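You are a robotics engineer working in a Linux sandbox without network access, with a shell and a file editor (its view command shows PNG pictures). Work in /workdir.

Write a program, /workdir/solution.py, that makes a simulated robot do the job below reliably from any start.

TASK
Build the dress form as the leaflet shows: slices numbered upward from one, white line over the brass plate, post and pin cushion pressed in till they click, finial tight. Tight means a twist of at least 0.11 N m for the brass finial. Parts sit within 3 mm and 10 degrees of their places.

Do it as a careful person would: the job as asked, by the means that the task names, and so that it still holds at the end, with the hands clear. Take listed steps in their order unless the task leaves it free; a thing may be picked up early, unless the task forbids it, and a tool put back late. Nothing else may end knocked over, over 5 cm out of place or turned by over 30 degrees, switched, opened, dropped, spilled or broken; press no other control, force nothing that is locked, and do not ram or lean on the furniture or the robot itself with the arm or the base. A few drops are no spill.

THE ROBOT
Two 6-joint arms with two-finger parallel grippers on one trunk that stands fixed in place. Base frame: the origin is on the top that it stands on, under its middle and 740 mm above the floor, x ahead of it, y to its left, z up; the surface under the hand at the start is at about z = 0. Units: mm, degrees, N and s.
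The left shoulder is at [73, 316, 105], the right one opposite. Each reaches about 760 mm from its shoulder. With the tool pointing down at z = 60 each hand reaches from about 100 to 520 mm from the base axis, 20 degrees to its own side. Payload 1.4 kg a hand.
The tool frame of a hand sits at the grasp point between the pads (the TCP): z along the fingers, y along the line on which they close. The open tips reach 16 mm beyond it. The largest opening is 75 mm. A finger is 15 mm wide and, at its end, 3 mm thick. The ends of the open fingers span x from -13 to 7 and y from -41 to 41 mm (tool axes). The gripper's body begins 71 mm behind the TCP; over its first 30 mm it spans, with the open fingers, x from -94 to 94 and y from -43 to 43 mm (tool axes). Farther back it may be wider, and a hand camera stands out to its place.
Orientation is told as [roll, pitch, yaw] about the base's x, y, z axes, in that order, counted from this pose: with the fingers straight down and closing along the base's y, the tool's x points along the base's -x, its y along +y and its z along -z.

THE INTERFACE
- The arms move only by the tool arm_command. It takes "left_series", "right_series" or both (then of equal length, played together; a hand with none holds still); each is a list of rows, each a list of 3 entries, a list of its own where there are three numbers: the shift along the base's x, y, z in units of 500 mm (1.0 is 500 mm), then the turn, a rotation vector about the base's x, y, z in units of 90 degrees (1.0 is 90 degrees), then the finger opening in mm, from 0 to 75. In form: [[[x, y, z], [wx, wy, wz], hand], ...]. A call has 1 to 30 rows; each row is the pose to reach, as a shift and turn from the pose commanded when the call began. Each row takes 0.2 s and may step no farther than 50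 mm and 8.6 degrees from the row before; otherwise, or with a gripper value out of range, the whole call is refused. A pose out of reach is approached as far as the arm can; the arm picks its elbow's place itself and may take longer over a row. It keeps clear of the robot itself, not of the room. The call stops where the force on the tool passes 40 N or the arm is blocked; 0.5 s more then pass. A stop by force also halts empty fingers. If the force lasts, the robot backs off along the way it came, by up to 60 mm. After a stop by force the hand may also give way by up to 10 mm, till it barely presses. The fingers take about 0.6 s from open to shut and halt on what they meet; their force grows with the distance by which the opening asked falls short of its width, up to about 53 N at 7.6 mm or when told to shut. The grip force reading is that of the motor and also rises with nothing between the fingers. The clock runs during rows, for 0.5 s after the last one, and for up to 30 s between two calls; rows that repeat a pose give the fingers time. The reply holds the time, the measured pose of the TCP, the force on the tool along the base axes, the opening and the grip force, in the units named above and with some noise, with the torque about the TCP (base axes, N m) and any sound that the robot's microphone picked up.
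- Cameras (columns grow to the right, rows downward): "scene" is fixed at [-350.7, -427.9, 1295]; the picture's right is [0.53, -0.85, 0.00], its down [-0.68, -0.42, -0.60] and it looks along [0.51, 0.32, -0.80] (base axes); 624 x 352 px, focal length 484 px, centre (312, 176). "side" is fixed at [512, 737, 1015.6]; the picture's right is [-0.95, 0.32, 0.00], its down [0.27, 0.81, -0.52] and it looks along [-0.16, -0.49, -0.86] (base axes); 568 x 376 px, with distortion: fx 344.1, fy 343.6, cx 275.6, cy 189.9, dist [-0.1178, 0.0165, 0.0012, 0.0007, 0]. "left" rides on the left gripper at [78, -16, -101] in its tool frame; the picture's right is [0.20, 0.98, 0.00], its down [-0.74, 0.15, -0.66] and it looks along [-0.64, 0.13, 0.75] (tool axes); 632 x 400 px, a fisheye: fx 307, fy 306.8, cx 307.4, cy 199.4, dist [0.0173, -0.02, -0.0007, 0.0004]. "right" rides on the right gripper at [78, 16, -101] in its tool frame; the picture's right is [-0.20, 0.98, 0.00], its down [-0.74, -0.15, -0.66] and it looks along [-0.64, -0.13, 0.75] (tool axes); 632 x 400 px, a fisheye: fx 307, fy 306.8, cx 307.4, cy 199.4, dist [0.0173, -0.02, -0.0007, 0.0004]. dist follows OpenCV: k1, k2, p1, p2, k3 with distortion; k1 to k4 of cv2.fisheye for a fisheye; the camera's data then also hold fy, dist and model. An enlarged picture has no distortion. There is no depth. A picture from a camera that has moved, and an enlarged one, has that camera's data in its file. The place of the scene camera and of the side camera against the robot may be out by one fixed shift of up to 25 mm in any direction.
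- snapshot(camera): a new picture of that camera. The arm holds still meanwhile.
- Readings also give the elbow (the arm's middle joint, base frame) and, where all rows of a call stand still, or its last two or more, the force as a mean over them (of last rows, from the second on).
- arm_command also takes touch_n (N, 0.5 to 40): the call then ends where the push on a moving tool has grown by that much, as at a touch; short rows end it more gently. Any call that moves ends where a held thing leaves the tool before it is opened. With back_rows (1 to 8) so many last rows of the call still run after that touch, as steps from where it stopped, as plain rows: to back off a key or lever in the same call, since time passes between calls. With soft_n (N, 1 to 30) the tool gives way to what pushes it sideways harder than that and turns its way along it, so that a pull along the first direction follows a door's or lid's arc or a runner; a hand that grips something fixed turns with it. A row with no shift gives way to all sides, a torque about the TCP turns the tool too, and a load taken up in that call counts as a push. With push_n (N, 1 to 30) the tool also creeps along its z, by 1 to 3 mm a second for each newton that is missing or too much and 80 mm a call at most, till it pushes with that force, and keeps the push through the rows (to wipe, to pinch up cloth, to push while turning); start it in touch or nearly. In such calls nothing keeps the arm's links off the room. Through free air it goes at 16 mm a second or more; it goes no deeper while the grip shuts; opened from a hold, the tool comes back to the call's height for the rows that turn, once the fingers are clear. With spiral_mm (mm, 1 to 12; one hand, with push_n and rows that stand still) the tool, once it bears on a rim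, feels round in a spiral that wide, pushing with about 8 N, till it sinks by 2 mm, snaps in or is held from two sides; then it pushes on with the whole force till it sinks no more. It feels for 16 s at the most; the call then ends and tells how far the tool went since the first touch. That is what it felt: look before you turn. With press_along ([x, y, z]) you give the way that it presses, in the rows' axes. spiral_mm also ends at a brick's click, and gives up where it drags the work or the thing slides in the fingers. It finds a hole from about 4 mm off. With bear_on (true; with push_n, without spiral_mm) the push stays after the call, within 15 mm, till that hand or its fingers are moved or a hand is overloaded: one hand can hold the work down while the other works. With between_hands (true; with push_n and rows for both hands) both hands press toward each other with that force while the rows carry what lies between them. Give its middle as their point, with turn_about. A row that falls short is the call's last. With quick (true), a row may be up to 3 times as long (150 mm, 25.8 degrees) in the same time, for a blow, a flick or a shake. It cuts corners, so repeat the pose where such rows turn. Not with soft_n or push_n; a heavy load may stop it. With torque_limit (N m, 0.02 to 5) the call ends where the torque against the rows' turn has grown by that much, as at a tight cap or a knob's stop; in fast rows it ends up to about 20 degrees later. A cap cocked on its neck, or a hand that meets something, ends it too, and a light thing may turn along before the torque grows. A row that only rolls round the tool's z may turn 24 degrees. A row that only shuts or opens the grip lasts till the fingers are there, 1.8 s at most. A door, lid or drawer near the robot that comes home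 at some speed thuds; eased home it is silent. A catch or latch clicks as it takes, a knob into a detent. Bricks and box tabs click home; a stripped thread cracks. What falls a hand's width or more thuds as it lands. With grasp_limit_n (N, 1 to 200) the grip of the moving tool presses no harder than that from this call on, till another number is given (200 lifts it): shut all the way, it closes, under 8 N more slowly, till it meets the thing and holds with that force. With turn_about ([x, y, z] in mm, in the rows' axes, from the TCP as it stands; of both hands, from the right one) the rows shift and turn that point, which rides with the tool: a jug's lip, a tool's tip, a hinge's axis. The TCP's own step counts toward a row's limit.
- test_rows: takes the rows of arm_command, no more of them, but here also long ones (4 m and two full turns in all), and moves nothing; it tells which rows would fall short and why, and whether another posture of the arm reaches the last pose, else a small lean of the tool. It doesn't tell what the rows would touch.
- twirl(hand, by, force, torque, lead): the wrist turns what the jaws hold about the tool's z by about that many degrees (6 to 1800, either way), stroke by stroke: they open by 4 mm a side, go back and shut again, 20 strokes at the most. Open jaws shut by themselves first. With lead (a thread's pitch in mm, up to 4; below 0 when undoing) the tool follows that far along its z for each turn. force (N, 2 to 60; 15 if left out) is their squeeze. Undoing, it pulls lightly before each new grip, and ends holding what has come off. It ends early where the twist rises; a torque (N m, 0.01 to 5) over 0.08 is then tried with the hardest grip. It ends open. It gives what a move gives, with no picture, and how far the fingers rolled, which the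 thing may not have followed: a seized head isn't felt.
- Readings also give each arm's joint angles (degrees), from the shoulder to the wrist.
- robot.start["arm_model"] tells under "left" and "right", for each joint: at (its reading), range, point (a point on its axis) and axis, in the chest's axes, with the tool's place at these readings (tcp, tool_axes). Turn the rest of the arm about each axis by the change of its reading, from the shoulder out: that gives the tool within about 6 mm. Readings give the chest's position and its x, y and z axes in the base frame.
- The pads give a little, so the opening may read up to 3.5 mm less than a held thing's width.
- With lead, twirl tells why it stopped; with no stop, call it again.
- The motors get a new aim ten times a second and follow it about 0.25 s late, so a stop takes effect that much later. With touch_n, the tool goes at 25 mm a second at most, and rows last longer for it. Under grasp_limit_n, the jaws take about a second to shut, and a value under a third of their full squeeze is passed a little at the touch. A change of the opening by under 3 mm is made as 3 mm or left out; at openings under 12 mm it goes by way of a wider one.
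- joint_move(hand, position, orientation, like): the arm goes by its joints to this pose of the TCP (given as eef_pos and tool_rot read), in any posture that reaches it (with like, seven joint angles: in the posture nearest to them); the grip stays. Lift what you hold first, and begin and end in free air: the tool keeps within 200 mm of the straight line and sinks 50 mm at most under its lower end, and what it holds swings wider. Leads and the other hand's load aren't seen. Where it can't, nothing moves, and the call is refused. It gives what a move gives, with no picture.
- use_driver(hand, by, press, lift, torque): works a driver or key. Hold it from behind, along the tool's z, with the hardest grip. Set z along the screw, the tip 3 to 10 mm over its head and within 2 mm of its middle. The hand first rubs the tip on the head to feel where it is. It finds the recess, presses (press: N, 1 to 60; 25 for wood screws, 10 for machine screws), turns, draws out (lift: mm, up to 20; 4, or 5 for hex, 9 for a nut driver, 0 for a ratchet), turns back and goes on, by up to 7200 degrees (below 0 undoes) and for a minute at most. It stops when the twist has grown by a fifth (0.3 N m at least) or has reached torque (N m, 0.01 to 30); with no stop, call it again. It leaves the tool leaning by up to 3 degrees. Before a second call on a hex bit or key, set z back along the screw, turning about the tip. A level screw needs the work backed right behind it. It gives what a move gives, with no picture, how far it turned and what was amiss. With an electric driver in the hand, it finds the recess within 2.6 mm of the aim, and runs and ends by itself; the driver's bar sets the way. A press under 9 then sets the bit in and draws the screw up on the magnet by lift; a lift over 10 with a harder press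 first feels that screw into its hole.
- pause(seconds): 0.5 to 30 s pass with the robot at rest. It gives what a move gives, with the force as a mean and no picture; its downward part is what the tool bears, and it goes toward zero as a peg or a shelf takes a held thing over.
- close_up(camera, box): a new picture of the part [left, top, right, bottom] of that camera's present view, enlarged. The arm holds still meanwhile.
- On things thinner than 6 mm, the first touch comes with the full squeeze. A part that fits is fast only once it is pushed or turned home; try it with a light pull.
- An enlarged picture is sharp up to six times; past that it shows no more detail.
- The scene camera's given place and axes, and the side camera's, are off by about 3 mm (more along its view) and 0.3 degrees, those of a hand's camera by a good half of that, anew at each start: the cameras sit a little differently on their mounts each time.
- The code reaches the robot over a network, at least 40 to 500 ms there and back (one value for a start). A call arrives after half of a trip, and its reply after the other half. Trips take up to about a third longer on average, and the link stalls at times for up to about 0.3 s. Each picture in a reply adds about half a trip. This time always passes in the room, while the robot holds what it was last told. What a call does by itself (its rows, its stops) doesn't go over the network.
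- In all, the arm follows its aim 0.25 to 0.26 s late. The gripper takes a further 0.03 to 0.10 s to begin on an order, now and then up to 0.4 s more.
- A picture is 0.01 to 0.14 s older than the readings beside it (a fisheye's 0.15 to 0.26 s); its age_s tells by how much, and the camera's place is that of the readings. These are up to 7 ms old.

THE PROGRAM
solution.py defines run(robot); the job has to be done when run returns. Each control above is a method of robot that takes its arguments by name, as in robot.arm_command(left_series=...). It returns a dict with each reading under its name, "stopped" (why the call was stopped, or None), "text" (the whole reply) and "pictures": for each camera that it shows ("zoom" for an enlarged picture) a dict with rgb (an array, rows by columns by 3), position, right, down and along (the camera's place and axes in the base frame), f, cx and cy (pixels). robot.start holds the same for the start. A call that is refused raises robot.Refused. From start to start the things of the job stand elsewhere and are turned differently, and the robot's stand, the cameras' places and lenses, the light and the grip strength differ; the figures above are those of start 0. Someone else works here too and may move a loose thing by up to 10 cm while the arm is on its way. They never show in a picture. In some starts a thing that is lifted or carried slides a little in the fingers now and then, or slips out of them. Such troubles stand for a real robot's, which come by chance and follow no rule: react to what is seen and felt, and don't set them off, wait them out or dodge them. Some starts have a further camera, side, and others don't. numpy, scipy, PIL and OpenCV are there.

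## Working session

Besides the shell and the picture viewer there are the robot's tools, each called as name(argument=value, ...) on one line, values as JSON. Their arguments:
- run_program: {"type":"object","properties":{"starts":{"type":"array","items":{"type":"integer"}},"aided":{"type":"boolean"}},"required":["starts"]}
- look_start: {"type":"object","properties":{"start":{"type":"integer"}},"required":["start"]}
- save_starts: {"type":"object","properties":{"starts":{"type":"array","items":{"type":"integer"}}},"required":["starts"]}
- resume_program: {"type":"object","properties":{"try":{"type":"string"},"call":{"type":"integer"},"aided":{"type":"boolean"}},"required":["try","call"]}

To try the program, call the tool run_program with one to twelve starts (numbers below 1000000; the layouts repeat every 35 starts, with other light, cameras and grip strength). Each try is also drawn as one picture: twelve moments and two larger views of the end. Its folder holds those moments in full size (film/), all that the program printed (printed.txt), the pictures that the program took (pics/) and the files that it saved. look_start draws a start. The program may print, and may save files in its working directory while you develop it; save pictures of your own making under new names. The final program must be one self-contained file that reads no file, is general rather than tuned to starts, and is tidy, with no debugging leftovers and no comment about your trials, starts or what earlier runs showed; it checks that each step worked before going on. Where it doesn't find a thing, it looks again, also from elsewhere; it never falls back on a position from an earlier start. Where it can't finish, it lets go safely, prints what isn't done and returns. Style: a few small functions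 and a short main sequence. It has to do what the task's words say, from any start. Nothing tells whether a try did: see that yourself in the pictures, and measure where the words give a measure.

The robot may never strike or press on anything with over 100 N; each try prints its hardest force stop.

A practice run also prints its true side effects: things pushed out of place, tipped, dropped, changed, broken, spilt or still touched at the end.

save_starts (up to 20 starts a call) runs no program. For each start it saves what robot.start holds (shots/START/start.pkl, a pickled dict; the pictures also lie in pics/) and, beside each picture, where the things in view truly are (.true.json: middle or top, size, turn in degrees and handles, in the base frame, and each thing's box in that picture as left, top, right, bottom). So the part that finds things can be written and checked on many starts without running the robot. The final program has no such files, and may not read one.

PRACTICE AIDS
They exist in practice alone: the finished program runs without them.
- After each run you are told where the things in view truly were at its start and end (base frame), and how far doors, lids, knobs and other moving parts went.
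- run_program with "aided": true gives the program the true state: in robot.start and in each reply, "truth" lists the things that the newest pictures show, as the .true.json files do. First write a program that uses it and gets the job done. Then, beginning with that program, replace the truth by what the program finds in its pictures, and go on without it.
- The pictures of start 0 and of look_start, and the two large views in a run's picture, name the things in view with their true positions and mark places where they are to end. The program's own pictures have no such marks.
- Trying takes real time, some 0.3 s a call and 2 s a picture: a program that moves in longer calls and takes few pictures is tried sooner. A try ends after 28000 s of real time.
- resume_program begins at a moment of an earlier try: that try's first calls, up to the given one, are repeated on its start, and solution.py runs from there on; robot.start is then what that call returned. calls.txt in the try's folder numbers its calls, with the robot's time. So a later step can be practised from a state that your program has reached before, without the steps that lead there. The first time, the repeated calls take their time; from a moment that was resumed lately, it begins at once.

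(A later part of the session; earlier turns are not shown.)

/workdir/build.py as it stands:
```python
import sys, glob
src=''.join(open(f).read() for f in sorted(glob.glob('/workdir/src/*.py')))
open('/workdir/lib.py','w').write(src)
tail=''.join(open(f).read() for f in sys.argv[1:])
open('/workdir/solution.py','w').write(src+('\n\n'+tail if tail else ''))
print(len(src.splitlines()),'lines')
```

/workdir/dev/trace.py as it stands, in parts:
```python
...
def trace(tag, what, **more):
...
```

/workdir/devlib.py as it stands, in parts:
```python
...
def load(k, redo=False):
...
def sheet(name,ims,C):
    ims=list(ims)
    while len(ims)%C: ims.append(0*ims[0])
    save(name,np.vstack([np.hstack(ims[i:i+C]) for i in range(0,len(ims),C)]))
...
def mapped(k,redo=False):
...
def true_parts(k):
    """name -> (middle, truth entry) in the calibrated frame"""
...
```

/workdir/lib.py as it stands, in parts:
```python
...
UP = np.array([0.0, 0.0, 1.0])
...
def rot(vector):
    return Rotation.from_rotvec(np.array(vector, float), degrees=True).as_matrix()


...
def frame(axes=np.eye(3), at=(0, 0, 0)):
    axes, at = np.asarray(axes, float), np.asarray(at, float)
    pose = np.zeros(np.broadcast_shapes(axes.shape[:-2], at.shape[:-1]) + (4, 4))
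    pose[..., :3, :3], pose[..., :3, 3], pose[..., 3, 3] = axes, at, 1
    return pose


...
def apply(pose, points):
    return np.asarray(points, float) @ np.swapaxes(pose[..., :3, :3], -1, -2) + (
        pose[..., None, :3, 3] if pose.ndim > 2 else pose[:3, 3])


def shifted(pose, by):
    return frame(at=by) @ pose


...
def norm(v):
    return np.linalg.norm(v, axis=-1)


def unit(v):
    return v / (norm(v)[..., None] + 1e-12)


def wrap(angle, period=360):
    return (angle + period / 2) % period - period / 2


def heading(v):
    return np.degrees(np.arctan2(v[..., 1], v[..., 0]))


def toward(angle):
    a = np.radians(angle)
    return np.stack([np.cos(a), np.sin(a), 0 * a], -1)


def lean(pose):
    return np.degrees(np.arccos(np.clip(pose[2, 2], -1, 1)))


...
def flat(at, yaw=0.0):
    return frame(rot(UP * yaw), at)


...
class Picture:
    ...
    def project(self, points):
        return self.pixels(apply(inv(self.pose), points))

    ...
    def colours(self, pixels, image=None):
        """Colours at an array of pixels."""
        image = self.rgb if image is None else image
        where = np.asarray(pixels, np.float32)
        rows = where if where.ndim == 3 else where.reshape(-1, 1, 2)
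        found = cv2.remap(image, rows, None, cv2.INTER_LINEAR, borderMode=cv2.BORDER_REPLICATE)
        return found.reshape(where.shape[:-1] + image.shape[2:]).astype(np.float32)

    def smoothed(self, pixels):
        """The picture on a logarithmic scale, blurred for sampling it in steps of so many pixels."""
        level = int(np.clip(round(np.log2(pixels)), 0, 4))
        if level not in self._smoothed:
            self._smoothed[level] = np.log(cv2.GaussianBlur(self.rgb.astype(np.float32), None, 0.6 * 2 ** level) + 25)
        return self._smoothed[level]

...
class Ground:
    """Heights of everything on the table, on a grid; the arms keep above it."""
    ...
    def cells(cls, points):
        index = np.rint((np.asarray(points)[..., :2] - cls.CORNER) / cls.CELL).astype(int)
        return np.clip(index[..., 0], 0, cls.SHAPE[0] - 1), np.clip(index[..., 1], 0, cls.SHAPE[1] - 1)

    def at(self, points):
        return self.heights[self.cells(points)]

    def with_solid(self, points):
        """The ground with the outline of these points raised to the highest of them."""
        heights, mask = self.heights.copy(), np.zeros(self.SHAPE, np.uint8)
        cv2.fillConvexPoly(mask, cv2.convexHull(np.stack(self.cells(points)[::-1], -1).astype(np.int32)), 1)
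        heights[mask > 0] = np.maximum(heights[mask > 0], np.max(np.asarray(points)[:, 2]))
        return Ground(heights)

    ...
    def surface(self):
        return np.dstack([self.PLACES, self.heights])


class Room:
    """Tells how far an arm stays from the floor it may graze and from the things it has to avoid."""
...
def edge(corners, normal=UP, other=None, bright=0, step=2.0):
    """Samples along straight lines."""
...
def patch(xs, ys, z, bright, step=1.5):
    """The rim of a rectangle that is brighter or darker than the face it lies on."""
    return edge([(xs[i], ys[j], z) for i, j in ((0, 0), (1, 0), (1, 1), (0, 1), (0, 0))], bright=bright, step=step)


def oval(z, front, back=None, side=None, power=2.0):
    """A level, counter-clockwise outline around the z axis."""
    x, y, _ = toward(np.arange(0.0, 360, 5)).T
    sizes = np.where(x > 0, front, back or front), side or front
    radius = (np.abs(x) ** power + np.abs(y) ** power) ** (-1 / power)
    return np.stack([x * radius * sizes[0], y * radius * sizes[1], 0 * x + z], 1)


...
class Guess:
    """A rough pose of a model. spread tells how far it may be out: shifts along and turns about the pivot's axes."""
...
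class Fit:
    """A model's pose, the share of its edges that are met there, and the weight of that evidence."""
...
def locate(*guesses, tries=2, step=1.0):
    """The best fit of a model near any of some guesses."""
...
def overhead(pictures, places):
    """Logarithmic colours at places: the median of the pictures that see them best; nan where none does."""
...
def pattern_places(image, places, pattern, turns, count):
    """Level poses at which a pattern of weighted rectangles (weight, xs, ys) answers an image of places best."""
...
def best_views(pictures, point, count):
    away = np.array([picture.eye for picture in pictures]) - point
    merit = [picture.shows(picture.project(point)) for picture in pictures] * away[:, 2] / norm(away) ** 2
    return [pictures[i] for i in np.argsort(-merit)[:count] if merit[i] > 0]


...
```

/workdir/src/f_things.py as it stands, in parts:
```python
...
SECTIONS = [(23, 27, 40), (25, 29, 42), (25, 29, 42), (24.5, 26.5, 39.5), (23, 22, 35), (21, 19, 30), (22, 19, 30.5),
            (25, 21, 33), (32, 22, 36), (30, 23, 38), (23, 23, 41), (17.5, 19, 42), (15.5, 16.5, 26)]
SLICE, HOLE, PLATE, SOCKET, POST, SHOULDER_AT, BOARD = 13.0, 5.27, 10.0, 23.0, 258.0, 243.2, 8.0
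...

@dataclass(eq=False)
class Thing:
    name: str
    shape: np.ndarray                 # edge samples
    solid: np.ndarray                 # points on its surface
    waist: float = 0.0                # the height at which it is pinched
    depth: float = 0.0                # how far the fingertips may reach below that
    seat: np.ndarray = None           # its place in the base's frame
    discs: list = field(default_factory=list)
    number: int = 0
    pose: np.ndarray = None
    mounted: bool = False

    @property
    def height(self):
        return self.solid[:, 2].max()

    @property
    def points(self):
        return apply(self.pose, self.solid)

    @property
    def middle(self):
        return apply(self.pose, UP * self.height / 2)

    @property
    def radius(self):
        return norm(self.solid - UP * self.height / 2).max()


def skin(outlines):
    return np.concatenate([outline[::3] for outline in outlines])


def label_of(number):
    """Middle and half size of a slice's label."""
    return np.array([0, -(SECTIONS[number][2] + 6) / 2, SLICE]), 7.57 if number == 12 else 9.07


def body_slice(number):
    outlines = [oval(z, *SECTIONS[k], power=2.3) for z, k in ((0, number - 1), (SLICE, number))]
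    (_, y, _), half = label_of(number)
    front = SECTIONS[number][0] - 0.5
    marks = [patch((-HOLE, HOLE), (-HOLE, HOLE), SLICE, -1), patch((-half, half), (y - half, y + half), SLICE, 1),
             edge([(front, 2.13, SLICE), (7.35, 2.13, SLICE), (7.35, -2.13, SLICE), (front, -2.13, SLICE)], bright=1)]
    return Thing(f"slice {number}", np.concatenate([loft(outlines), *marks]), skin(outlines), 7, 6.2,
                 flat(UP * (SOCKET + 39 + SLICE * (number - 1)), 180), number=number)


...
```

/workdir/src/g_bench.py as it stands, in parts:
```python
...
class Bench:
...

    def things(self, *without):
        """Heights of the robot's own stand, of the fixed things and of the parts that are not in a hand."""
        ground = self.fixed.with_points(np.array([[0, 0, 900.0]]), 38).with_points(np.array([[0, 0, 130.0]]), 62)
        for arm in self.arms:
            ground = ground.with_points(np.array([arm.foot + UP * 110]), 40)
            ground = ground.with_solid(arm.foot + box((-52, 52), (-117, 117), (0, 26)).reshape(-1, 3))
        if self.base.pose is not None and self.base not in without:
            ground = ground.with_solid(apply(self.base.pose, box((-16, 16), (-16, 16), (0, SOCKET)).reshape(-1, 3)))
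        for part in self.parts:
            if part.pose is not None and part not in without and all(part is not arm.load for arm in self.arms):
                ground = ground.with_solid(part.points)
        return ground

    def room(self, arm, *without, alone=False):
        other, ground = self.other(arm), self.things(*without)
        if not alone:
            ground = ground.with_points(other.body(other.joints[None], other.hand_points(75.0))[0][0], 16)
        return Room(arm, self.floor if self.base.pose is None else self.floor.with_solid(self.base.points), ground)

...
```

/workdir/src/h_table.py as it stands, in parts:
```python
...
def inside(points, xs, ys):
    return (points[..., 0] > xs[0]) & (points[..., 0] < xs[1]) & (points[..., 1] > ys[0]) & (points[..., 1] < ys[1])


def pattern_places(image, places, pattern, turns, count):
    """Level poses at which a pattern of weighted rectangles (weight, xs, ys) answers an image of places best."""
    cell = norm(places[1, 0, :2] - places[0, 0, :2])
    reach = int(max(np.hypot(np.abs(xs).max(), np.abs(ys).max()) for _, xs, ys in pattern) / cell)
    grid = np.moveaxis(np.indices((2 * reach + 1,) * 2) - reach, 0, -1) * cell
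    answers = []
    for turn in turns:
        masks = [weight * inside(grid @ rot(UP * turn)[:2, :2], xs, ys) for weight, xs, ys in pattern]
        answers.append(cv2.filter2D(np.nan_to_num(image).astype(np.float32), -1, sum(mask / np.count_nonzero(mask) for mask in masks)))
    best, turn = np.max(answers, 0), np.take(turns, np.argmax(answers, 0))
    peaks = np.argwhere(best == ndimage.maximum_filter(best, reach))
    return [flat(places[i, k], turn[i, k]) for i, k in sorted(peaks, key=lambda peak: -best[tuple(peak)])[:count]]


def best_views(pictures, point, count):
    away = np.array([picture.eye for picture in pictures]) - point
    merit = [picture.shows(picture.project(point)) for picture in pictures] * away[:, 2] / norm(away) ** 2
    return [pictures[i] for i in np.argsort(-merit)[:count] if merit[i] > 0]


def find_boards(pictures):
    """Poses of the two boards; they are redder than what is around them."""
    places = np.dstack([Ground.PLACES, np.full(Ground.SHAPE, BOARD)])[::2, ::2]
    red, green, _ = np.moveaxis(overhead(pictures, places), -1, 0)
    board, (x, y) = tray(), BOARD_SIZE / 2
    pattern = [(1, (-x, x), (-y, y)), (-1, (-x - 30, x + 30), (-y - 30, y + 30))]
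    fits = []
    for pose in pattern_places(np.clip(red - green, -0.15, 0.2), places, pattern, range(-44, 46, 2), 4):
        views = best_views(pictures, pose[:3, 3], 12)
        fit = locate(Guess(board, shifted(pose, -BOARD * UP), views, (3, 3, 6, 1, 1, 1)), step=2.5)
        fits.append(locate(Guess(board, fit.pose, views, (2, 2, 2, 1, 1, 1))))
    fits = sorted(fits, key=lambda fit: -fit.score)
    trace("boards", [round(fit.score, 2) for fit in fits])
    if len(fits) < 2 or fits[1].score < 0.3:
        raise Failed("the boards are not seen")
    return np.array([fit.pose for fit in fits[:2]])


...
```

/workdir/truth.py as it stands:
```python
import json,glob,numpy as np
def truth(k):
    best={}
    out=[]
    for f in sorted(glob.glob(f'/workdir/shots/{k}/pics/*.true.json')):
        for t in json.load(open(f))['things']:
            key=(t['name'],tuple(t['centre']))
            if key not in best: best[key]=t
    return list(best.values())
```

View /workdir/v/a.png

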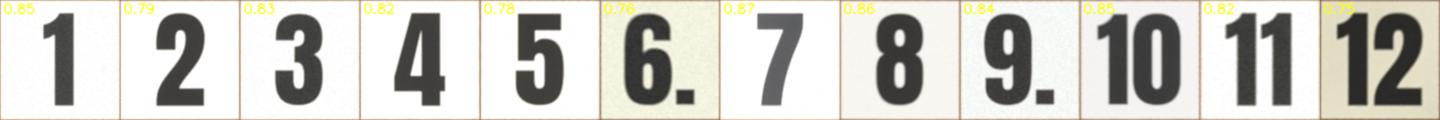

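```bash
cd /workdir && export OMP_NUM_THREADS=1 OPENBLAS_NUM_THREADS=1 && python3 - <<'E'
import pickle, numpy as np, cv2
L=pickle.load(open('data/labels.pkl','rb')); rows=[]
for n in range(1,13):
    g=L[n].mean(2); w=np.median(g[4:10,10:110]); k=np.percentile(g[8:-8,8:-8],3)
    ink=np.clip((w-g)/(w-k),0,1)[12:108,12:108]
    b=cv2.resize(ink,(16,16),interpolation=cv2.INTER_AREA)>.5
    rows.append(np.packbits(b).tobytes().hex())
s=open('src/f_things.py').read()
lit='NUMERALS = [  # the print on the labels, 16 x 16 dots each\n'+''.join(f'    "{r}",\n' for r in rows).rstrip(',\n')+']\n'
s=s.replace("\n\n@dataclass(eq=False)\nclass Thing:",lit+"\n\n@dataclass(eq=False)\nclass Thing:")
s=s.replace("""    number: int = 0
""","""    number: int = 0
    rests: tuple = (0,)               # the angles at which its axis can lean on a level floor
    tint: tuple = None                # its redness and yellowness
""")
open('src/f_things.py','w').write(s)
print(lit)
E
cat > src/h_ufind.py <<'E'


# ---------------------------------------------------------------- finding the kit

def tones(colours):
    """Brightness, redness and yellowness of logarithmic colours."""
    red, green, blue = np.moveaxis(colours, -1, 0)
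    return np.stack([0.6 * green, red - green, green - blue], -1).astype(np.float32)


def isolation(image, radius, but):
    """How much each cell differs from those at a radius from it, in all but so many of twelve directions."""
    centre = cv2.GaussianBlur(image, None, radius / 5 / Ground.CELL)
    around = np.rint(toward(np.arange(0.0, 360, 30))[:, :2] * radius / Ground.CELL).astype(int)
    return np.nan_to_num(np.sort([norm(centre - np.roll(centre, offset, (0, 1))) for offset in around], 0)[but])


def grounded(part, pose, floor):
    """A pose raised or lowered till the part touches the floor."""
    points = apply(pose, part.solid)
    return shifted(pose, UP * np.max(floor.at(points) - points[:, 2]))


def postures(part, middle, floor, rest, yaws):
    """Ways in which a part may rest with its middle over a point; on a step in the floor it may also lean."""
    around = toward(np.arange(0.0, 360, 15))
    uphill = floor.at(middle + np.array([0.5, 1])[:, None, None] * part.radius * around).sum(0) @ around
    leans = np.arange(0, np.degrees(np.arctan2(BOARD, 0.6 * part.radius)), 8) if norm(uphill) > 1 else [0]
    turns = [rot(angle * unit(np.cross(uphill, UP))) @ rot(UP * yaw) @ rot([0, rest, 0]) for angle in leans for yaw in yaws]
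    return [grounded(part, frame(turn, middle) @ frame(at=-UP * part.height / 2), floor) for turn in turns]


def print_match(part, pose, pictures):
    """How well a slice's number matches what the pictures show in the place of its label."""
    middle, half = label_of(part.number)
    dots = np.pad(np.unpackbits(np.frombuffer(bytes.fromhex(NUMERALS[part.number - 1]), np.uint8)).reshape(16, 16), 1)
    grid = middle + np.pad(np.moveaxis(np.indices((24, 24)), 0, -1) - 11.5, ((0, 0), (0, 0), (0, 1))) * half / 10
    matches = []
    for picture in pictures:
        grain = norm(apply(pose, middle) - picture.eye) / picture.focal[0]
        seen = picture.colours(picture.project(apply(pose, grid))).mean(2)
        ink = cv2.GaussianBlur(dots.astype(np.float32), None, 0.3 + 0.7 * grain)
        matches.append(cv2.matchTemplate(seen, -ink, cv2.TM_CCOEFF_NORMED).max())
    return float(np.mean(matches))


def tint_of(part, pose, pictures):
    points = apply(pose, (part.solid - UP * part.height / 2) * 0.8 + UP * part.height / 2)
    return np.median([tones(picture.colours(picture.project(points), picture.smoothed(1))) for picture in pictures], (0, 1))


class Search:
    """Looks for things around a point, in pictures taken from several sides."""

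    def __init__(self, bench, pictures, centre, reach):
        self.bench, self.pictures = bench, pictures
        (top, bottom), (left, right) = Ground.cells(centre + np.outer([-1, 1], [reach, reach, 0]))
        self.floor = bench.floor if bench.base.pose is None else bench.floor.with_solid(bench.base.points)
        self.places = self.floor.surface[max(top, 70):min(bottom, 430), left:right]
        self.open = bench.stand().at(self.places) < 30
        self.layers = {height: tones(overhead(pictures, self.places + height * UP)) for height in (11, 22)}

    def fit(self, thing, poses, spread, count=4):
        """The best fit of a thing near any of some poses."""
        views = best_views(self.pictures, apply(poses[0], UP * thing.height / 2), count)
        if len(views) < 2:
            return Fit(poses[0], 0.0, 0.0)
        fit = locate(*(Guess(thing, pose, views, spread, frame(at=apply(pose, UP * thing.height / 2))) for pose in poses), step=1.5)
        return fit

    def pattern(self, image, pattern, step, count):
        return pattern_places(image * self.open, self.places, pattern, range(0, 360, step), count)

    def base(self):
        pattern = [(1, (-51, -33), (-28, 28)), (-1, (-60, -24), (-37, 37))]
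        poses = self.pattern(self.layers[11][..., 2], [(w, np.add(xs, 42), ys) for w, xs, ys in pattern], 4, 4)
        poses = [flat([*(pose @ flat((0, 0, 0), turn) @ [42, 0, 0, 1])[:2], PLATE], heading(pose[:3, 0]) + turn) for pose in poses for turn in (0, 180)]
        return max((self.fit(self.bench.base, [pose], (3, 3, 1.5, 0.2, 0.2, 3), 6) for pose in poses), key=lambda fit: fit.score)

    def post(self):
        post, fits = self.bench.post, []
        for height, layer in self.layers.items():
            for pose in self.pattern(np.minimum(isolation(layer, 11, 4), 0.2), [(1, (-120, 120), (-4, 4)), (-1, (-120, 120), (-14, 14))], 2, 2):
                for turn in (0, 180):
                    guess = shifted(pose, UP * (height - 5)) @ flat((0, 0, 0), turn) @ frame(rot([0, 90, 0])) @ frame(at=-UP * 125)
                    views = best_views(self.pictures, pose[:3, 3], 6)
                    fits.append(locate(Guess(post, guess, views, (4, 2, 12, 1, 1, 1), guess @ frame(at=UP * 125)), step=1.5))
        trace("post", [(round(f.score, 2), round(f.weight)) for f in fits])
        return max(fits, key=lambda fit: fit.weight)

    def slices(self, parts):
        pattern = [(-1, (-5, 5), (-5, 5)), (0.7, (7, 20), (-2.5, 2.5)), (0.7, (-9, 9), (-27, -13)), (-0.4, (-16, 16), (-12, 14))]
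        found = []
        for pose in self.pattern(self.layers[11][..., 0], pattern, 10, len(parts) + 14):
            marks = self.fit(MARKS, postures(MARKS, pose[:3, 3], self.floor, 0, [heading(pose[:3, 0])]), (3, 3, 3, 3, 3, 5))
            views = best_views(self.pictures, pose[:3, 3], 3)
            if marks.score > 0.2:
                for part in sorted(parts, key=lambda part: -print_match(part, marks.pose, views))[:3]:
                    fit = self.fit(part, [marks.pose], (1, 1, 1.5, 3, 3, 3))
                    found.append((fit.score + print_match(part, fit.pose, views) - 0.7, part, fit.pose, fit.score, marks.score))
        return found

    def spots(self, height):
        strength = np.maximum(*(isolation(self.layers[height], radius, 1) for radius in (11, 28))) * self.open
        peaks = np.argwhere((strength == ndimage.maximum_filter(strength, 13)) & (strength > 0.12))
        return self.places[tuple(peaks[np.argsort(-strength[tuple(peaks.T)])].T)]
E
python3 - <<'E'
s=open('/workdir/src/g_bench.py').read()
s=s.replace('''    def things(self, *without):
        """Heights of the robot's own stand, of the fixed things and of the parts that are not in a hand."""
''','''    def stand(self):
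        """Heights of the robot's own stand and of the fixed things."""
''').replace('''        if self.base.pose is not None and self.base not in without:''','''        return ground

    def things(self, *without):
        """The same with the base and the parts that are not in a hand."""
        ground = self.stand()
        if self.base.pose is not None and self.base not in without:''')
open('/workdir/src/g_bench.py','w').write(s)
s=open('/workdir/src/f_things.py').read()
s=s.replace('''def body_slice(number):
    outlines = [oval(z, *SECTIONS[k], power=2.3) for z, k in ((0, number - 1), (SLICE, number))]
    (_, y, _), half = label_of(number)
    front = SECTIONS[number][0] - 0.5
    marks = [patch((-HOLE, HOLE), (-HOLE, HOLE), SLICE, -1), patch((-half, half), (y - half, y + half), SLICE, 1),
             edge([(front, 2.13, SLICE), (7.35, 2.13, SLICE), (7.35, -2.13, SLICE), (front, -2.13, SLICE)], bright=1)]
''','''def hole_and_line(front):
    line = edge([(front, 2.13, SLICE), (7.35, 2.13, SLICE), (7.35, -2.13, SLICE), (front, -2.13, SLICE)], bright=1)
    return np.concatenate([patch((-HOLE, HOLE), (-HOLE, HOLE), SLICE, -1), line])


def any_slice():
    """What all slices have in common."""
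    sides = [edge([(9 * side, -20 - 4 * side, SLICE), (9 * side, -20 + 4 * side, SLICE)], bright=1, step=1) for side in (-1, 1)]
    return Thing("slice", np.concatenate([hole_and_line(20), *sides]), skin([oval(z, 23, 23, 36) for z in (0, SLICE)]))


def body_slice(number):
    outlines = [oval(z, *SECTIONS[k], power=2.3) for z, k in ((0, number - 1), (SLICE, number))]
    (_, y, _), half = label_of(number)
    marks = [hole_and_line(SECTIONS[number][0] - 0.5), patch((-half, half), (y - half, y + half), SLICE, 1)]
''')
s+="\n\nMARKS = any_slice()\n"
open('/workdir/src/f_things.py','w').write(s)
E
python3 build.py; cat > t_f.py <<'E'
from devlib import *
import time,sys
for k in map(int,sys.argv[1:]):
    b,pics=mapped(k,k==12); t=time.time()
    S=Search(b,pics,np.mean([B[:3,3] for B in b.boards],0),560); t1=time.time()
    f=S.base(); t2=time.time(); print(k,'base',f.score,f.pose[:3,3],heading(f.pose[:3,0]).round(1))
    f=S.post(); t3=time.time(); print('  post',f.score,f.pose[:3,3],f.pose[:3,2])
    F=S.slices([p for p in b.parts if p.number]); t4=time.time()
    T=true_parts(k); good=[];bad=[]
    for m,part,pose,sc,ms in F:
        c,tt=T[part.name]; mid=apply(pose,part.solid).mean(0)
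        (good if norm(mid-c)<8 else bad).append((round(m,2),part.number,round(sc,2),round(ms,2),round(lean(pose)-tt['tilt']),round(float(wrap(heading(pose[:3,0])+90-tt['yaw'])))))
    print('  good',len({g[1] for g in good}),sorted(good)[:4],'maxlean',max(abs(g[4]) for g in good),'\n  bad',sorted(bad)[::-1][:4],len(bad),'t',np.diff([t,t1,t2,t3,t4]).round(1))
E
(python3 t_f.py 0 2 4 5 7 8 > /tmp/o1 & python3 t_f.py 9 12 13 16 17 18 > /tmp/o2; wait); cat /tmp/o1 /tmp/o2
```

```text
NUMERALS = [  # the print on the labels, 16 x 16 dots each
    "00c001c007c007c001c001c001c001c001c001c001c001c001c001c001c000c0",
    "03c007e00ff00e700e700e70007000e001e001c00380078007000ff00ff00ff0",
    "038007e00fe00e700e7000f001e001e000e000700e700e700ef00fe007e00000",
    "01e003e003e003e007e007e006e006e00ee00ee00ef00ff00ff000e000e00060",
    "07e00fe00fe00e000e800fe00ff00e70007000700e700e700ef00fe007e00000",
    "07001f801fc039c039c038003f803f803fc039c039c039c039c01f9c1f9c0000",
    "0ff00ff00ff000f000e000e001c001c003c00380038003800780070007000700",
    "038007e00ff00e700e700ff007e007e00ff00e700e700e700ff007e007e00000",
    "06001f803fc039c039c039c039c03fc01fc00dc001c039c039c03f9c1f9c0000",
    "0c701cfc7dfc7dde1dce1dce1dce1dce1dce1dce1dce1dce1dde1dfc1cfc0000",
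    "06180e383ef83ef80e380e380e380e380e380e380e380e380e380e380e380618",
    "1c783cfc7dfe7dce1dce1dce1c0e1c1c1c3c1c381c701ce01ce01dfe1dfe19fe"]

1893 lines
0 base 0.524694765540259 [331.18 129.79   8.69] -1.3
   post [(0.21, -155), (0.2, -180), (0.32, -39), (0.32, -36), (0.29, -64), (0.29, -57), (0.25, -127), (0.24, -137)] 
  post 0.3185529594121662 [ 719.08 -242.44    8.5 ] [-0.   -1.   -0.01]
9 base 0.5812113168691754 [ 322.45 -159.75    9.31] 0.8
   post [(0.29, -62), (0.25, -101), (0.35, -5), (0.36, 5), (0.27, -82), (0.27, -83), (0.24, -86), (0.26, -70)] 
  post 0.35637438704164237 [718.39 524.9    6.84] [ 0. -1.  0.]Traceback (most recent call last):
  File "/workdir/t_f.py", line 13, in <module>
    print('  good',len({g[1] for g in good}),sorted(good)[:4],'maxlean',max(abs(g[4]) for g in good),'\n  bad',sorted(bad)[::-1][:4],len(bad),'t',np.diff([t,t1,t2,t3,t4]).round(1))
                                                                        ~~~^^^^^^^^^^^^^^^^^^^^^^^^^
ValueError: max() iterable argument is empty
Traceback (most recent call last):
  File "/workdir/t_f.py", line 13, in <module>
    print('  good',len({g[1] for g in good}),sorted(good)[:4],'maxlean',max(abs(g[4]) for g in good),'\n  bad',sorted(bad)[::-1][:4],len(bad),'t',np.diff([t,t1,t2,t3,t4]).round(1))
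                                                                        ~~~^^^^^^^^^^^^^^^^^^^^^^^^^
ValueError: max() iterable argument is empty
```

```bash
cd /workdir && export OMP_NUM_THREADS=1 OPENBLAS_NUM_THREADS=1 && cat > t_g.py <<'E'
from devlib import *
import time,sys
ims=[]
for k in (0,16):
    b,pics=mapped(k)
    S=Search(b,pics,np.mean([B[:3,3] for B in b.boards],0),560)
    pattern = [(-1, (-5, 5), (-5, 5)), (0.7, (7, 20), (-2.5, 2.5)), (0.7, (-9, 9), (-27, -13)), (-0.4, (-16, 16), (-12, 14))]
    C=S.pattern(S.layers[11][..., 0], pattern, 10, 26); T=true_parts(k)
    print([(next((n for n,(c,t) in T.items() if norm((c-p[:3,3])[:2])<10),'-'),) for p in C])
    for p in C[:5]:
        m=S.fit(MARKS, postures(MARKS, p[:3, 3], S.floor, 0, [heading(p[:3, 0])]), (3, 3, 3, 3, 3, 5)); print(p[:3,3],m.score,m.pose[:3,3])
    ims+=[np.dstack([isolation(S.layers[h],11,4)*700]*3)[::-1,::-1] for h in (11,22)]
sheet('a',ims,2)
E
python3 t_g.py
```

```text
[('-',), ('-',), ('-',), ('-',), ('-',), ('-',), ('-',), ('-',), ('-',), ('-',), ('-',), ('-',), ('-',), ('-',), ('-',), ('-',), ('-',), ('-',), ('-',), ('-',), ('-',), ('-',), ('-',), ('-',), ('-',), ('-',)]
[706. 356.   0.] 0.14155612142593593 [705.77 356.15  -0.45]
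[  90. -318.    0.] 0.1541608339542172 [  88.59 -319.05    0.9 ]
[  94. -300.    0.] 0.15447073047733798 [  95.02 -300.39   -0.39]
[672. 358.   0.] 0.040067773086643034 [672.11 358.11   0.13]
[550.  28.   0.] 0.20394734886416005 [549.8   27.16   0.02]
[('-',), ('-',), ('-',), ('-',), ('-',), ('-',), ('-',), ('-',), ('-',), ('-',), ('-',), ('-',), ('-',), ('-',), ('-',), ('-',), ('-',), ('-',), ('-',), ('-',), ('-',), ('-',), ('-',), ('-',), ('-',), ('-',)]
[ 30. -48.   0.] 0.05946577940355752 [ 29.39 -48.01  -0.19]
[634. 642.   0.] 0.08149919740477561 [633.89 642.28   0.13]
[578. 640.   0.] 0.16705191323385463 [577.45 640.74   0.1 ]
[56.  0.  0.] 0.07530235968496657 [55.47 -0.16  0.23]
[610. 640.   0.] 0.04635338168007467 [609.46 640.62   0.06]
```

View /workdir/v/a.png

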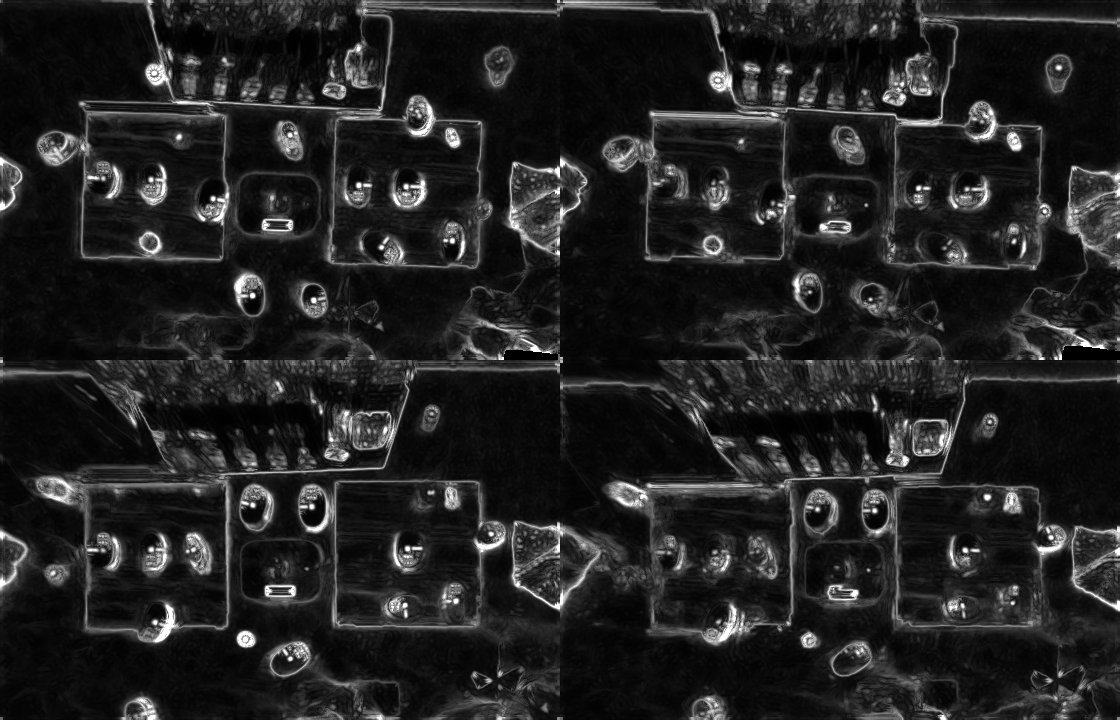

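```bash
cd /workdir && export OMP_NUM_THREADS=1 OPENBLAS_NUM_THREADS=1 && cat > t_g.py <<'E'
from devlib import *
import time,sys
ims=[]
for k in (0,5,7,16,17,18):
    b,pics=mapped(k); B=max(b.boards,key=lambda B:B[1,3])
    G=np.stack([*np.meshgrid(B[0,3]+np.arange(200,80,-1.),B[1,3]+np.arange(200,-200,-1.),indexing='ij'),np.full((120,400),28.)],-1)
    L=overhead(pics,G); f=tones(L)
    K=cv2.getStructuringElement(cv2.MORPH_ELLIPSE,(21,21))
    ims+=[np.exp(L)-25,np.dstack([cv2.morphologyEx(f[...,0],cv2.MORPH_TOPHAT,K)*700]*3),np.dstack([isolation(f,22,4)*700]*3)]
sheet('a',ims,3)
E
python3 t_g.py
```

```text
(no output)
```

View /workdir/v/a.png

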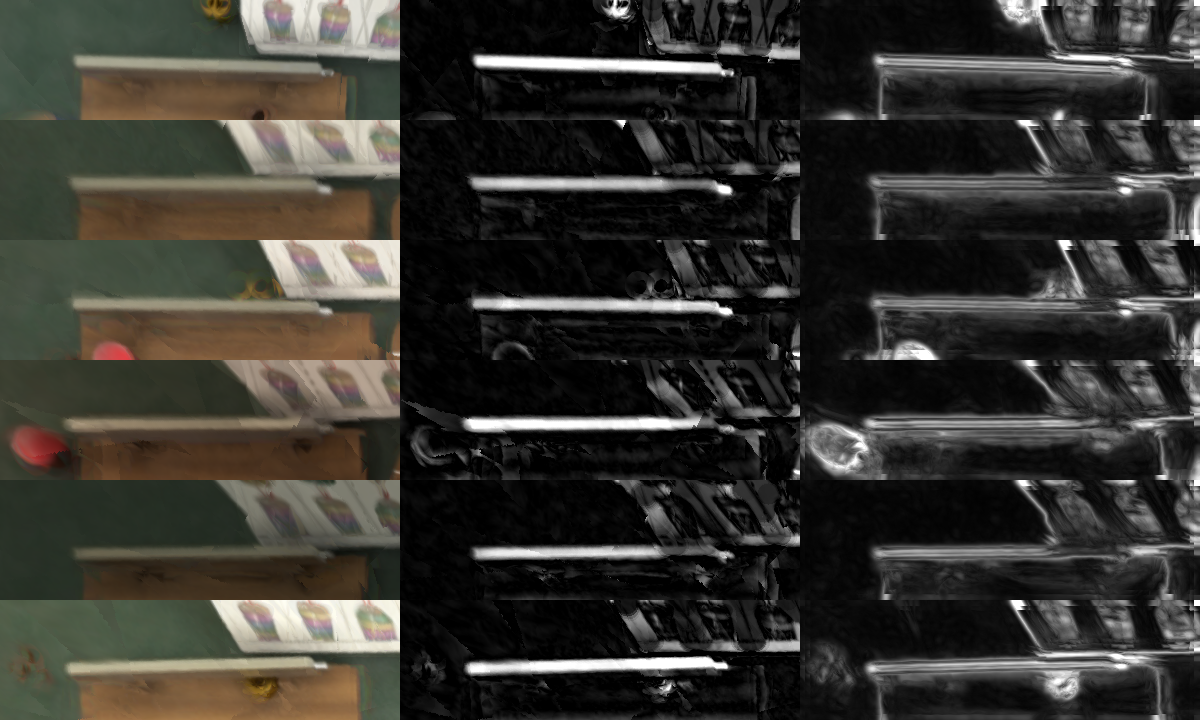

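```bash
cd /workdir && export OMP_NUM_THREADS=1 OPENBLAS_NUM_THREADS=1 && python3 - <<'E'
s=open('src/h_table.py').read()
a=s.index("def pattern_places"); b=s.index("def best_views")
s=s[:a]+'''def pattern_places(images, places, pattern, turns, count, allowed=True):
    """Level poses at which a pattern of weighted rectangles (weight, xs, ys) answers images of places best."""
    cell = norm(places[0][1, 0] - places[0][0, 0])
    reach = int(max(np.hypot(np.abs(xs).max(), np.abs(ys).max()) for _, xs, ys in pattern) / cell)
    grid = np.moveaxis(np.indices((2 * reach + 1,) * 2) - reach, 0, -1) * cell
    masks = [[weight * inside(grid @ rot(UP * turn)[:2, :2], xs, ys) for weight, xs, ys in pattern] for turn in turns]
    kernels = [sum(mask / np.count_nonzero(mask) for mask in group) for group in masks]
    images = [np.nan_to_num(image, nan=np.nanmedian(image)).astype(np.float32) for image in images]
    answers = np.array([cv2.filter2D(image, -1, kernel) * allowed for image in images for kernel in kernels])
    best, (layer, turn) = answers.max(0), np.divmod(answers.argmax(0), len(turns))
    peaks = sorted(map(tuple, np.argwhere((best == ndimage.maximum_filter(best, reach)) & (best > 0))), key=lambda peak: -best[peak])
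    return [flat(places[layer[peak]][peak], turns[turn[peak]]) for peak in peaks[:count]]


'''+s[b:]
s=s.replace("pattern_places(np.clip(red - green, -0.15, 0.2), places, pattern,","pattern_places([np.clip(red - green, -0.15, 0.2)], [places], pattern,")
open('src/h_table.py','w').write(s)
s=open('src/h_ufind.py').read()
s=s[:s.index("class Search:")]+'''class Search:
    """Looks for things around a point, in pictures taken from several sides."""

    def __init__(self, bench, pictures, centre, reach):
        self.bench, self.pictures = bench, pictures
        (top, bottom), (left, right) = Ground.cells(centre + np.outer([-1, 1], [reach, reach, 0]))
        level = Ground().surface[max(top, 70):min(bottom, 430), left:right]
        self.places, self.open = [level + height * UP for height in (12, 20, 29)], bench.stand().at(level) < 30
        self.layers = [tones(overhead(pictures, places)) for places in self.places]

    def fit(self, thing, poses, spread, count=4):
        """The best fit of a thing near any of some poses."""
        middles = [pose @ frame(at=UP * thing.height / 2) for pose in poses]
        views = best_views(self.pictures, middles[0][:3, 3], count)
        if len(views) < 2:
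            return Fit(poses[0], 0.0, -np.inf)
        return locate(*(Guess(thing, pose, views, spread, middle) for pose, middle in zip(poses, middles)), step=1.5)

    def pattern(self, images, pattern, turns, count):
        return pattern_places(images, self.places, pattern, turns, count, self.open)

    def base(self):
        brass = self.pattern([self.layers[0][..., 2]], [(1, (-9, 9), (-28, 28)), (-1, (-18, 18), (-37, 37))], range(0, 180, 4), 4)
        poses = [pose @ flat((0, 0, PLATE - pose[2, 3]), turn) @ flat((42, 0, 0)) for pose in brass for turn in (0, 180)]
        return max((self.fit(self.bench.base, [pose], (3, 3, 1.5, 0.2, 0.2, 3), 6) for pose in poses), key=lambda fit: fit.score)

    def post(self):
        bars = [ndimage.white_tophat(np.nan_to_num(layer[..., 0]), 9).clip(0, 0.2) for layer in self.layers]
        middles = self.pattern(bars, [(1, (-125, 125), (-4, 4)), (-1, (-125, 125), (-14, 14))], range(0, 180, 2), 3)
        poses = [pose @ frame(rot(UP * turn) @ rot([0, 90, 0]), -5 * UP) @ frame(at=-UP * 126) for pose in middles for turn in (0, 180)]
        fits = [self.fit(self.bench.post, [pose], (5, 3, 5, 1, 1, 1), 6) for pose in poses]
        trace("post", [(round(f.score, 2), round(f.weight)) for f in fits])
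        return max(fits, key=lambda fit: fit.weight)

    def slices(self, parts):
        pattern = [(-1, (-5, 5), (-5, 5)), (0.7, (7, 20), (-2.5, 2.5)), (0.7, (-9, 9), (-27, -13)), (-0.4, (-16, 16), (-12, 14))]
        found = []
        for pose in self.pattern([layer[..., 0] for layer in self.layers[:2]], pattern, range(0, 360, 10), len(parts) + 14):
            marks = self.fit(MARKS, postures(MARKS, pose[:3, 3], self.bench.footing(), 0, [heading(pose[:3, 0])]), (3, 3, 3, 3, 3, 5))
            views = best_views(self.pictures, pose[:3, 3], 3)
            if marks.score > 0.2:
                for part in sorted(parts, key=lambda part: -print_match(part, marks.pose, views))[:3]:
                    fit = self.fit(part, [marks.pose], (1, 1, 1.5, 3, 3, 3))
                    found.append((fit.score + print_match(part, fit.pose, views) - 0.7, part, fit.pose, fit.score, marks.score))
        return found

    def spots(self, layer):
        strength = np.maximum(*(isolation(self.layers[layer], radius, 1) for radius in (11, 28))) * self.open
        peaks = np.argwhere((strength == ndimage.maximum_filter(strength, 13)) & (strength > 0.12))
        return self.places[layer][tuple(peaks[np.argsort(-strength[tuple(peaks.T)])].T)]
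'''
open('src/h_ufind.py','w').write(s)
s=open('src/g_bench.py').read()
s=s.replace("        return Room(arm, self.floor if self.base.pose is None else self.floor.with_solid(self.base.points), ground)","        return Room(arm, self.footing(), ground)")
s=s.replace('''    def stand(self):''','''    def footing(self):
        """The floor with the base's plate."""
        return self.floor if self.base.pose is None else self.floor.with_solid(self.base.points)

    def stand(self):''')
open('src/g_bench.py','w').write(s)
E
python3 build.py; (python3 t_f.py 0 2 4 5 7 8 > /tmp/o1 & python3 t_f.py 9 12 13 16 17 18 > /tmp/o2; wait); cat /tmp/o1 /tmp/o2
```

```text
1892 lines
0 base 0.5202432880213516 [331.24 129.82   8.72] -2.4
   post [(0.55, 212), (0.58, 267), (0.24, -101), (0.23, -113), (0.22, -137), (0.24, -116)] 
  post 0.5832000018559225 [510.67 508.5   24.94] [-0.03 -1.   -0.  ]
  good 11 [(0.6, 9, 0.63, 0.59, 1, 0), (0.74, 6, 0.49, 0.56, 3, 1), (0.76, 12, 0.56, 0.57, 2, -1), (0.81, 2, 0.56, 0.53, 1, 0)] maxlean 3 
  bad [(0.59, 8, 0.41, 0.53, 2, 180), (0.58, 4, 0.37, 0.53, 3, -180), (0.5, 8, 0.33, 0.5, 2, -178), (0.49, 8, 0.31, 0.56, 9, -18)] 37 t [5.2 2.5 4.9 6.9]
2 base 0.5562719840578659 [320.87 138.06   8.61] -0.2
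   post [(0.61, 279), (0.6, 269), (0.28, -90), (0.31, -60), (0.23, -55), (0.21, -63)] 
  post 0.6088885194073612 [490.6  275.03  24.72] [0. 1. 0.]
  good 8 [(0.58, 9, 0.61, 0.54, 1, -1), (0.61, 5, 0.6, 0.57, 1, 0), (0.75, 6, 0.51, 0.46, -4, 0), (0.85, 11, 0.59, 0.54, 1, 0)] maxlean 4 
  bad [(0.62, 8, 0.45, 0.63, 3, -180), (0.62, 4, 0.42, 0.67, 2, 179), (0.58, 2, 0.46, 0.56, -7, 141), (0.49, 3, 0.32, 0.67, 2, 154)] 34 t [5.6 2.4 4.3 6.7]
4 base 0.6060668302631254 [314.24 135.58   9.15] -0.3
   post [(0.38, 14), (0.35, -16), (0.34, -27), (0.35, -17), (0.32, -56), (0.31, -62)] 
  post 0.3771927836823637 [505.2  291.53  12.39] [0. 1. 0.]
  good 11 [(0.6, 12, 0.64, 0.53, 1, 0), (0.75, 9, 0.78, 0.8, 0, 0), (0.81, 7, 0.65, 0.58, 2, 1), (0.91, 2, 0.66, 0.68, 0, 1)] maxlean 2 
  bad [(0.67, 5, 0.58, 0.77, 8, 50), (0.66, 8, 0.5, 0.66, 2, -180), (0.65, 4, 0.45, 0.69, 2, 179), (0.62, 3, 0.56, 0.81, 2, -9)] 40 t [5.8 3.6 5.4 7.2]
5 base 0.3951088310741232 [336.25 436.46   9.52] -1.7
   post [(0.28, -64), (0.28, -62), (0.29, -53), (0.29, -52), (0.46, 102), (0.48, 123)] 
  post 0.47981823417357217 [506.78 820.49  24.54] [ 0. -1. -0.]
  good 8 [(0.49, 10, 0.53, 0.46, 2, 0), (0.73, 2, 0.5, 0.51, 1, 1), (0.73, 11, 0.49, 0.45, 1, 0), (0.76, 1, 0.51, 0.4, 1, 0)] maxlean 2 
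  bad [(0.62, 3, 0.45, 0.51, 4, -60), (0.61, 8, 0.41, 0.48, 2, -180), (0.56, 8, 0.37, 0.44, 1, 180), (0.54, 1, 0.43, 0.51, 1, 53)] 28 t [6.  2.9 5.2 9. ]
7 base 0.6005538784030516 [340.16 435.64   9.4 ] -0.6
   post [(0.25, -90), (0.28, -76), (0.27, -74), (0.26, -92), (0.65, 293), (0.66, 310)] 
  post 0.6604378917511128 [513.42 817.24  24.68] [-0.01 -1.    0.  ]
  good 7 [(0.87, 9, 0.71, 0.66, 0, 0), (0.92, 11, 0.66, 0.63, 1, 0), (0.94, 6, 0.69, 0.73, 1, 0), (1.0, 4, 0.74, 0.78, 1, 0)] maxlean 1 
  bad [(0.78, 8, 0.6, 0.78, 1, -179), (0.67, 5, 0.58, 0.73, 1, -144), (0.67, 2, 0.74, 0.8, 8, -19), (0.64, 2, 0.52, 0.77, 2, -79)] 47 t [6.8 2.9 5.2 8. ]
8 base 0.5818220834033335 [321.67 141.53   9.02] 0.5
9 base 0.5856177978843811 [ 322.58 -159.66    9.16] 0.9
   post [(0.49, 140), (0.49, 137), (0.33, -33), (0.32, -45), (0.23, -146), (0.26, -116)] 
  post 0.49012515252918615 [497.32  -1.23  17.92] [-0.02  1.    0.01]
  good 12 [(0.87, 4, 0.76, 0.73, 0, 0), (0.87, 12, 0.66, 0.58, 2, 0), (0.88, 6, 0.63, 0.62, 2, 0), (0.88, 10, 0.67, 0.65, 1, 0)] maxlean 2 
  bad [(0.67, 2, 0.52, 0.59, 0, -133), (0.62, 8, 0.57, 0.73, 2, 180), (0.62, 8, 0.47, 0.6, 2, -178), (0.6, 5, 0.5, 0.62, 2, -7)] 42 t [ 5.4  2.4  5.4 11.8]
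   boards [0.58, 0.44, 0.2, 0.14] 
   leaflet [ 428. -440.  -49.  391.   30.] 
12 base 0.5470007662085836 [325.03 236.18   9.34] -1.7
   post [(0.31, -39), (0.26, -69), (0.39, 41), (0.43, 74), (0.33, -30), (0.26, -90)] 
  post 0.4294951839497843 [513.   626.71  12.34] [-0.03 -1.    0.01]
  good 10 [(0.69, 6, 0.61, 0.51, 1, 0), (0.77, 12, 0.58, 0.62, 0, -1), (0.8, 5, 0.55, 0.6, 1, 0), (0.83, 3, 0.57, 0.52, 1, 0)] maxlean 2 
  bad [(0.69, 8, 0.54, 0.71, 3, -179), (0.55, 3, 0.4, 0.64, 9, -42), (0.52, 3, 0.4, 0.71, 3, 87), (0.51, 8, 0.3, 0.6, 1, -180)] 38 t [5.1 1.9 4.  9.1]
13 base 0.40692054880280554 [328.19 331.09   9.24] -3.3
   post [(0.23, -106), (0.21, -107), (0.27, -59), (0.2, -111), (0.36, 4), (0.35, -8)] 
  post 0.359035269795815 [511.12 475.93  12.8 ] [ 0.03  1.   -0.01]
  good 10 [(0.39, 12, 0.46, 0.54, 1, -2), (0.67, 5, 0.45, 0.51, 1, 2), (0.72, 6, 0.49, 0.64, -7, -4), (0.72, 9, 0.55, 0.52, 1, 1)] maxlean 7 
  bad [(0.51, 4, 0.29, 0.47, 1, -179), (0.49, 3, 0.32, 0.46, 1, 151), (0.47, 9, 0.3, 0.64, 1, 64), (0.47, 8, 0.41, 0.52, 2, -178)] 23 t [6.4 3.7 6.9 5.6]
16 base 0.6143236176405373 [318.87 439.17   9.84] -0.4
   post [(0.62, 258), (0.62, 255), (0.32, -37), (0.32, -43), (0.33, -24), (0.32, -34)] 
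  post 0.6158647411146682 [487.36 579.23  24.9 ] [-0.01  1.    0.  ]
  good 10 [(0.7, 9, 0.75, 0.71, 1, 0), (0.85, 6, 0.59, 0.58, 0, -1), (0.9, 8, 0.64, 0.67, 1, 0), (0.92, 4, 0.66, 0.66, 1, 0)] maxlean 1 
  bad [(0.71, 8, 0.51, 0.66, 1, -180), (0.65, 4, 0.42, 0.67, 3, 179), (0.6, 3, 0.46, 0.64, 2, 14), (0.6, 2, 0.64, 0.63, 1, -59)] 38 t [5.3 2.5 5.7 7.1]
17 base 0.6793019481493291 [330.75 444.96   8.84] 0.7
   post [(0.63, 270), (0.65, 279), (0.33, -35), (0.3, -92), (0.33, -22), (0.32, -37)] 
  post 0.649262844397032 [494.95 829.27  20.92] [ 0.01 -1.    0.  ]Traceback (most recent call last):
  File "/workdir/t_f.py", line 11, in <module>
    c,tt=T[part.name]; mid=apply(pose,part.solid).mean(0)
         ~^^^^^^^^^^^
KeyError: 'slice 6'
Traceback (most recent call last):
  File "/workdir/t_f.py", line 7, in <module>
    f=S.post(); t3=time.time(); print('  post',f.score,f.pose[:3,3],f.pose[:3,2])
  File "/workdir/lib.py", line 1360, in post
    trace("post", [(round(f.score, 2), round(f.weight)) for f in fits])
                                       ~~~~~^^^^^^^^^^
OverflowError: cannot convert float infinity to integer
```

```bash
cd /workdir && export OMP_NUM_THREADS=1 OPENBLAS_NUM_THREADS=1 && cat >> devlib.py <<'E'
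def searched(k):
    b,pics=mapped(k); f=f'/tmp/search{k}.pkl'; c=np.mean([B[:3,3] for B in b.boards],0)
    if os.path.exists(f):
        L=pickle.load(open(f,'rb')); oh=lib.overhead; it=iter(L); lib.overhead=lambda *a:next(it); S=Search(b,pics,c,560); lib.overhead=oh
    else:
        oh=lib.overhead; L=[]; lib.overhead=lambda *a:(L.append(oh(*a)),L[-1])[1]; S=Search(b,pics,c,560); lib.overhead=oh; pickle.dump(L,open(f,'wb'))
    return b,pics,S
E
cat > t_g.py <<'E'
from devlib import *
import time,sys
ims=[]
for k in map(int,sys.argv[1:]):
    b,pics,S=searched(k)
    pattern = [(-1, (-5, 5), (-5, 5)), (0.7, (7, 20), (-2.5, 2.5)), (0.7, (-9, 9), (-27, -13)), (-0.4, (-16, 16), (-12, 14))]
    C=S.pattern([l[...,0] for l in S.layers[:2]], pattern, range(0,360,10), 40); T=true_parts(k); row=[]
    for n,(c,t) in T.items():
        if 'slice' not in n: continue
        d=[norm((c-p[:3,3])[:2]) for p in C]; i=int(np.argmin(d))
        e=wrap(heading(C[i][:3,0])+90-t['yaw'])
        row.append(f"{n[6:]}:{i}" + (f"(d{d[i]:.0f},y{e:.0f})" if d[i]>7 or abs(e)>12 else ''))
    print(k,' '.join(row))
E
(python3 t_g.py 0 2 4 5 7 8 > /tmp/o1 & python3 t_g.py 9 12 13 16 17 18 > /tmp/o2; wait); cat /tmp/o1 /tmp/o2
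```

```text
0 1:7 2:5 3:2 4:9 5:30 6:14 7:1 8:20 9:3 10:4 11:6 12:25
2 1:27 2:31 3:0 4:7 5:12 6:1 7:28 8:22 9:2 10:21 11:10 12:39
4 1:25 2:9 3:11 4:10 5:8 6:5 7:2 8:20 9:17 10:28 11:18 12:4
5 1:0 2:23 3:3 4:12 5:28 6:32 7:16 8:29 9:1 10:7 11:2 12:35
7 1:1 2:26 3:4 4:15 5:39 6:6 7:3 8:31 9:0 10:32 11:2 12:34
8 1:9 2:10 3:4 4:5 5:22 6:30 7:3 8:28 9:6 10:1 11:13 12:7
9 1:1 2:2 3:8 4:5 5:7 6:10 7:4 8:0 9:3 10:24 11:6 12:9
12 1:5 2:7 3:0 4:29 5:22 6:2 7:10 8:28 9:4 10:3 11:11 12:6
13 1:11 2:6 3:4 4:29 5:13 6:9 7:15 8:12 9:0 10:38 11:1 12:23
16 1:3 2:5 3:4 4:7 5:8(d188,y-35) 6:6 7:0 8:22 9:1 10:8 11:2 12:26
17 1:1 2:0 3:13 4:5 5:21 7:2 8:9 9:3 10:8 11:6 12:25
18 1:0 2:1 3:4 4:17 5:11 6:10 7:3 8:22 9:2 10:29 11:8 12:17(d100,y-72)
```

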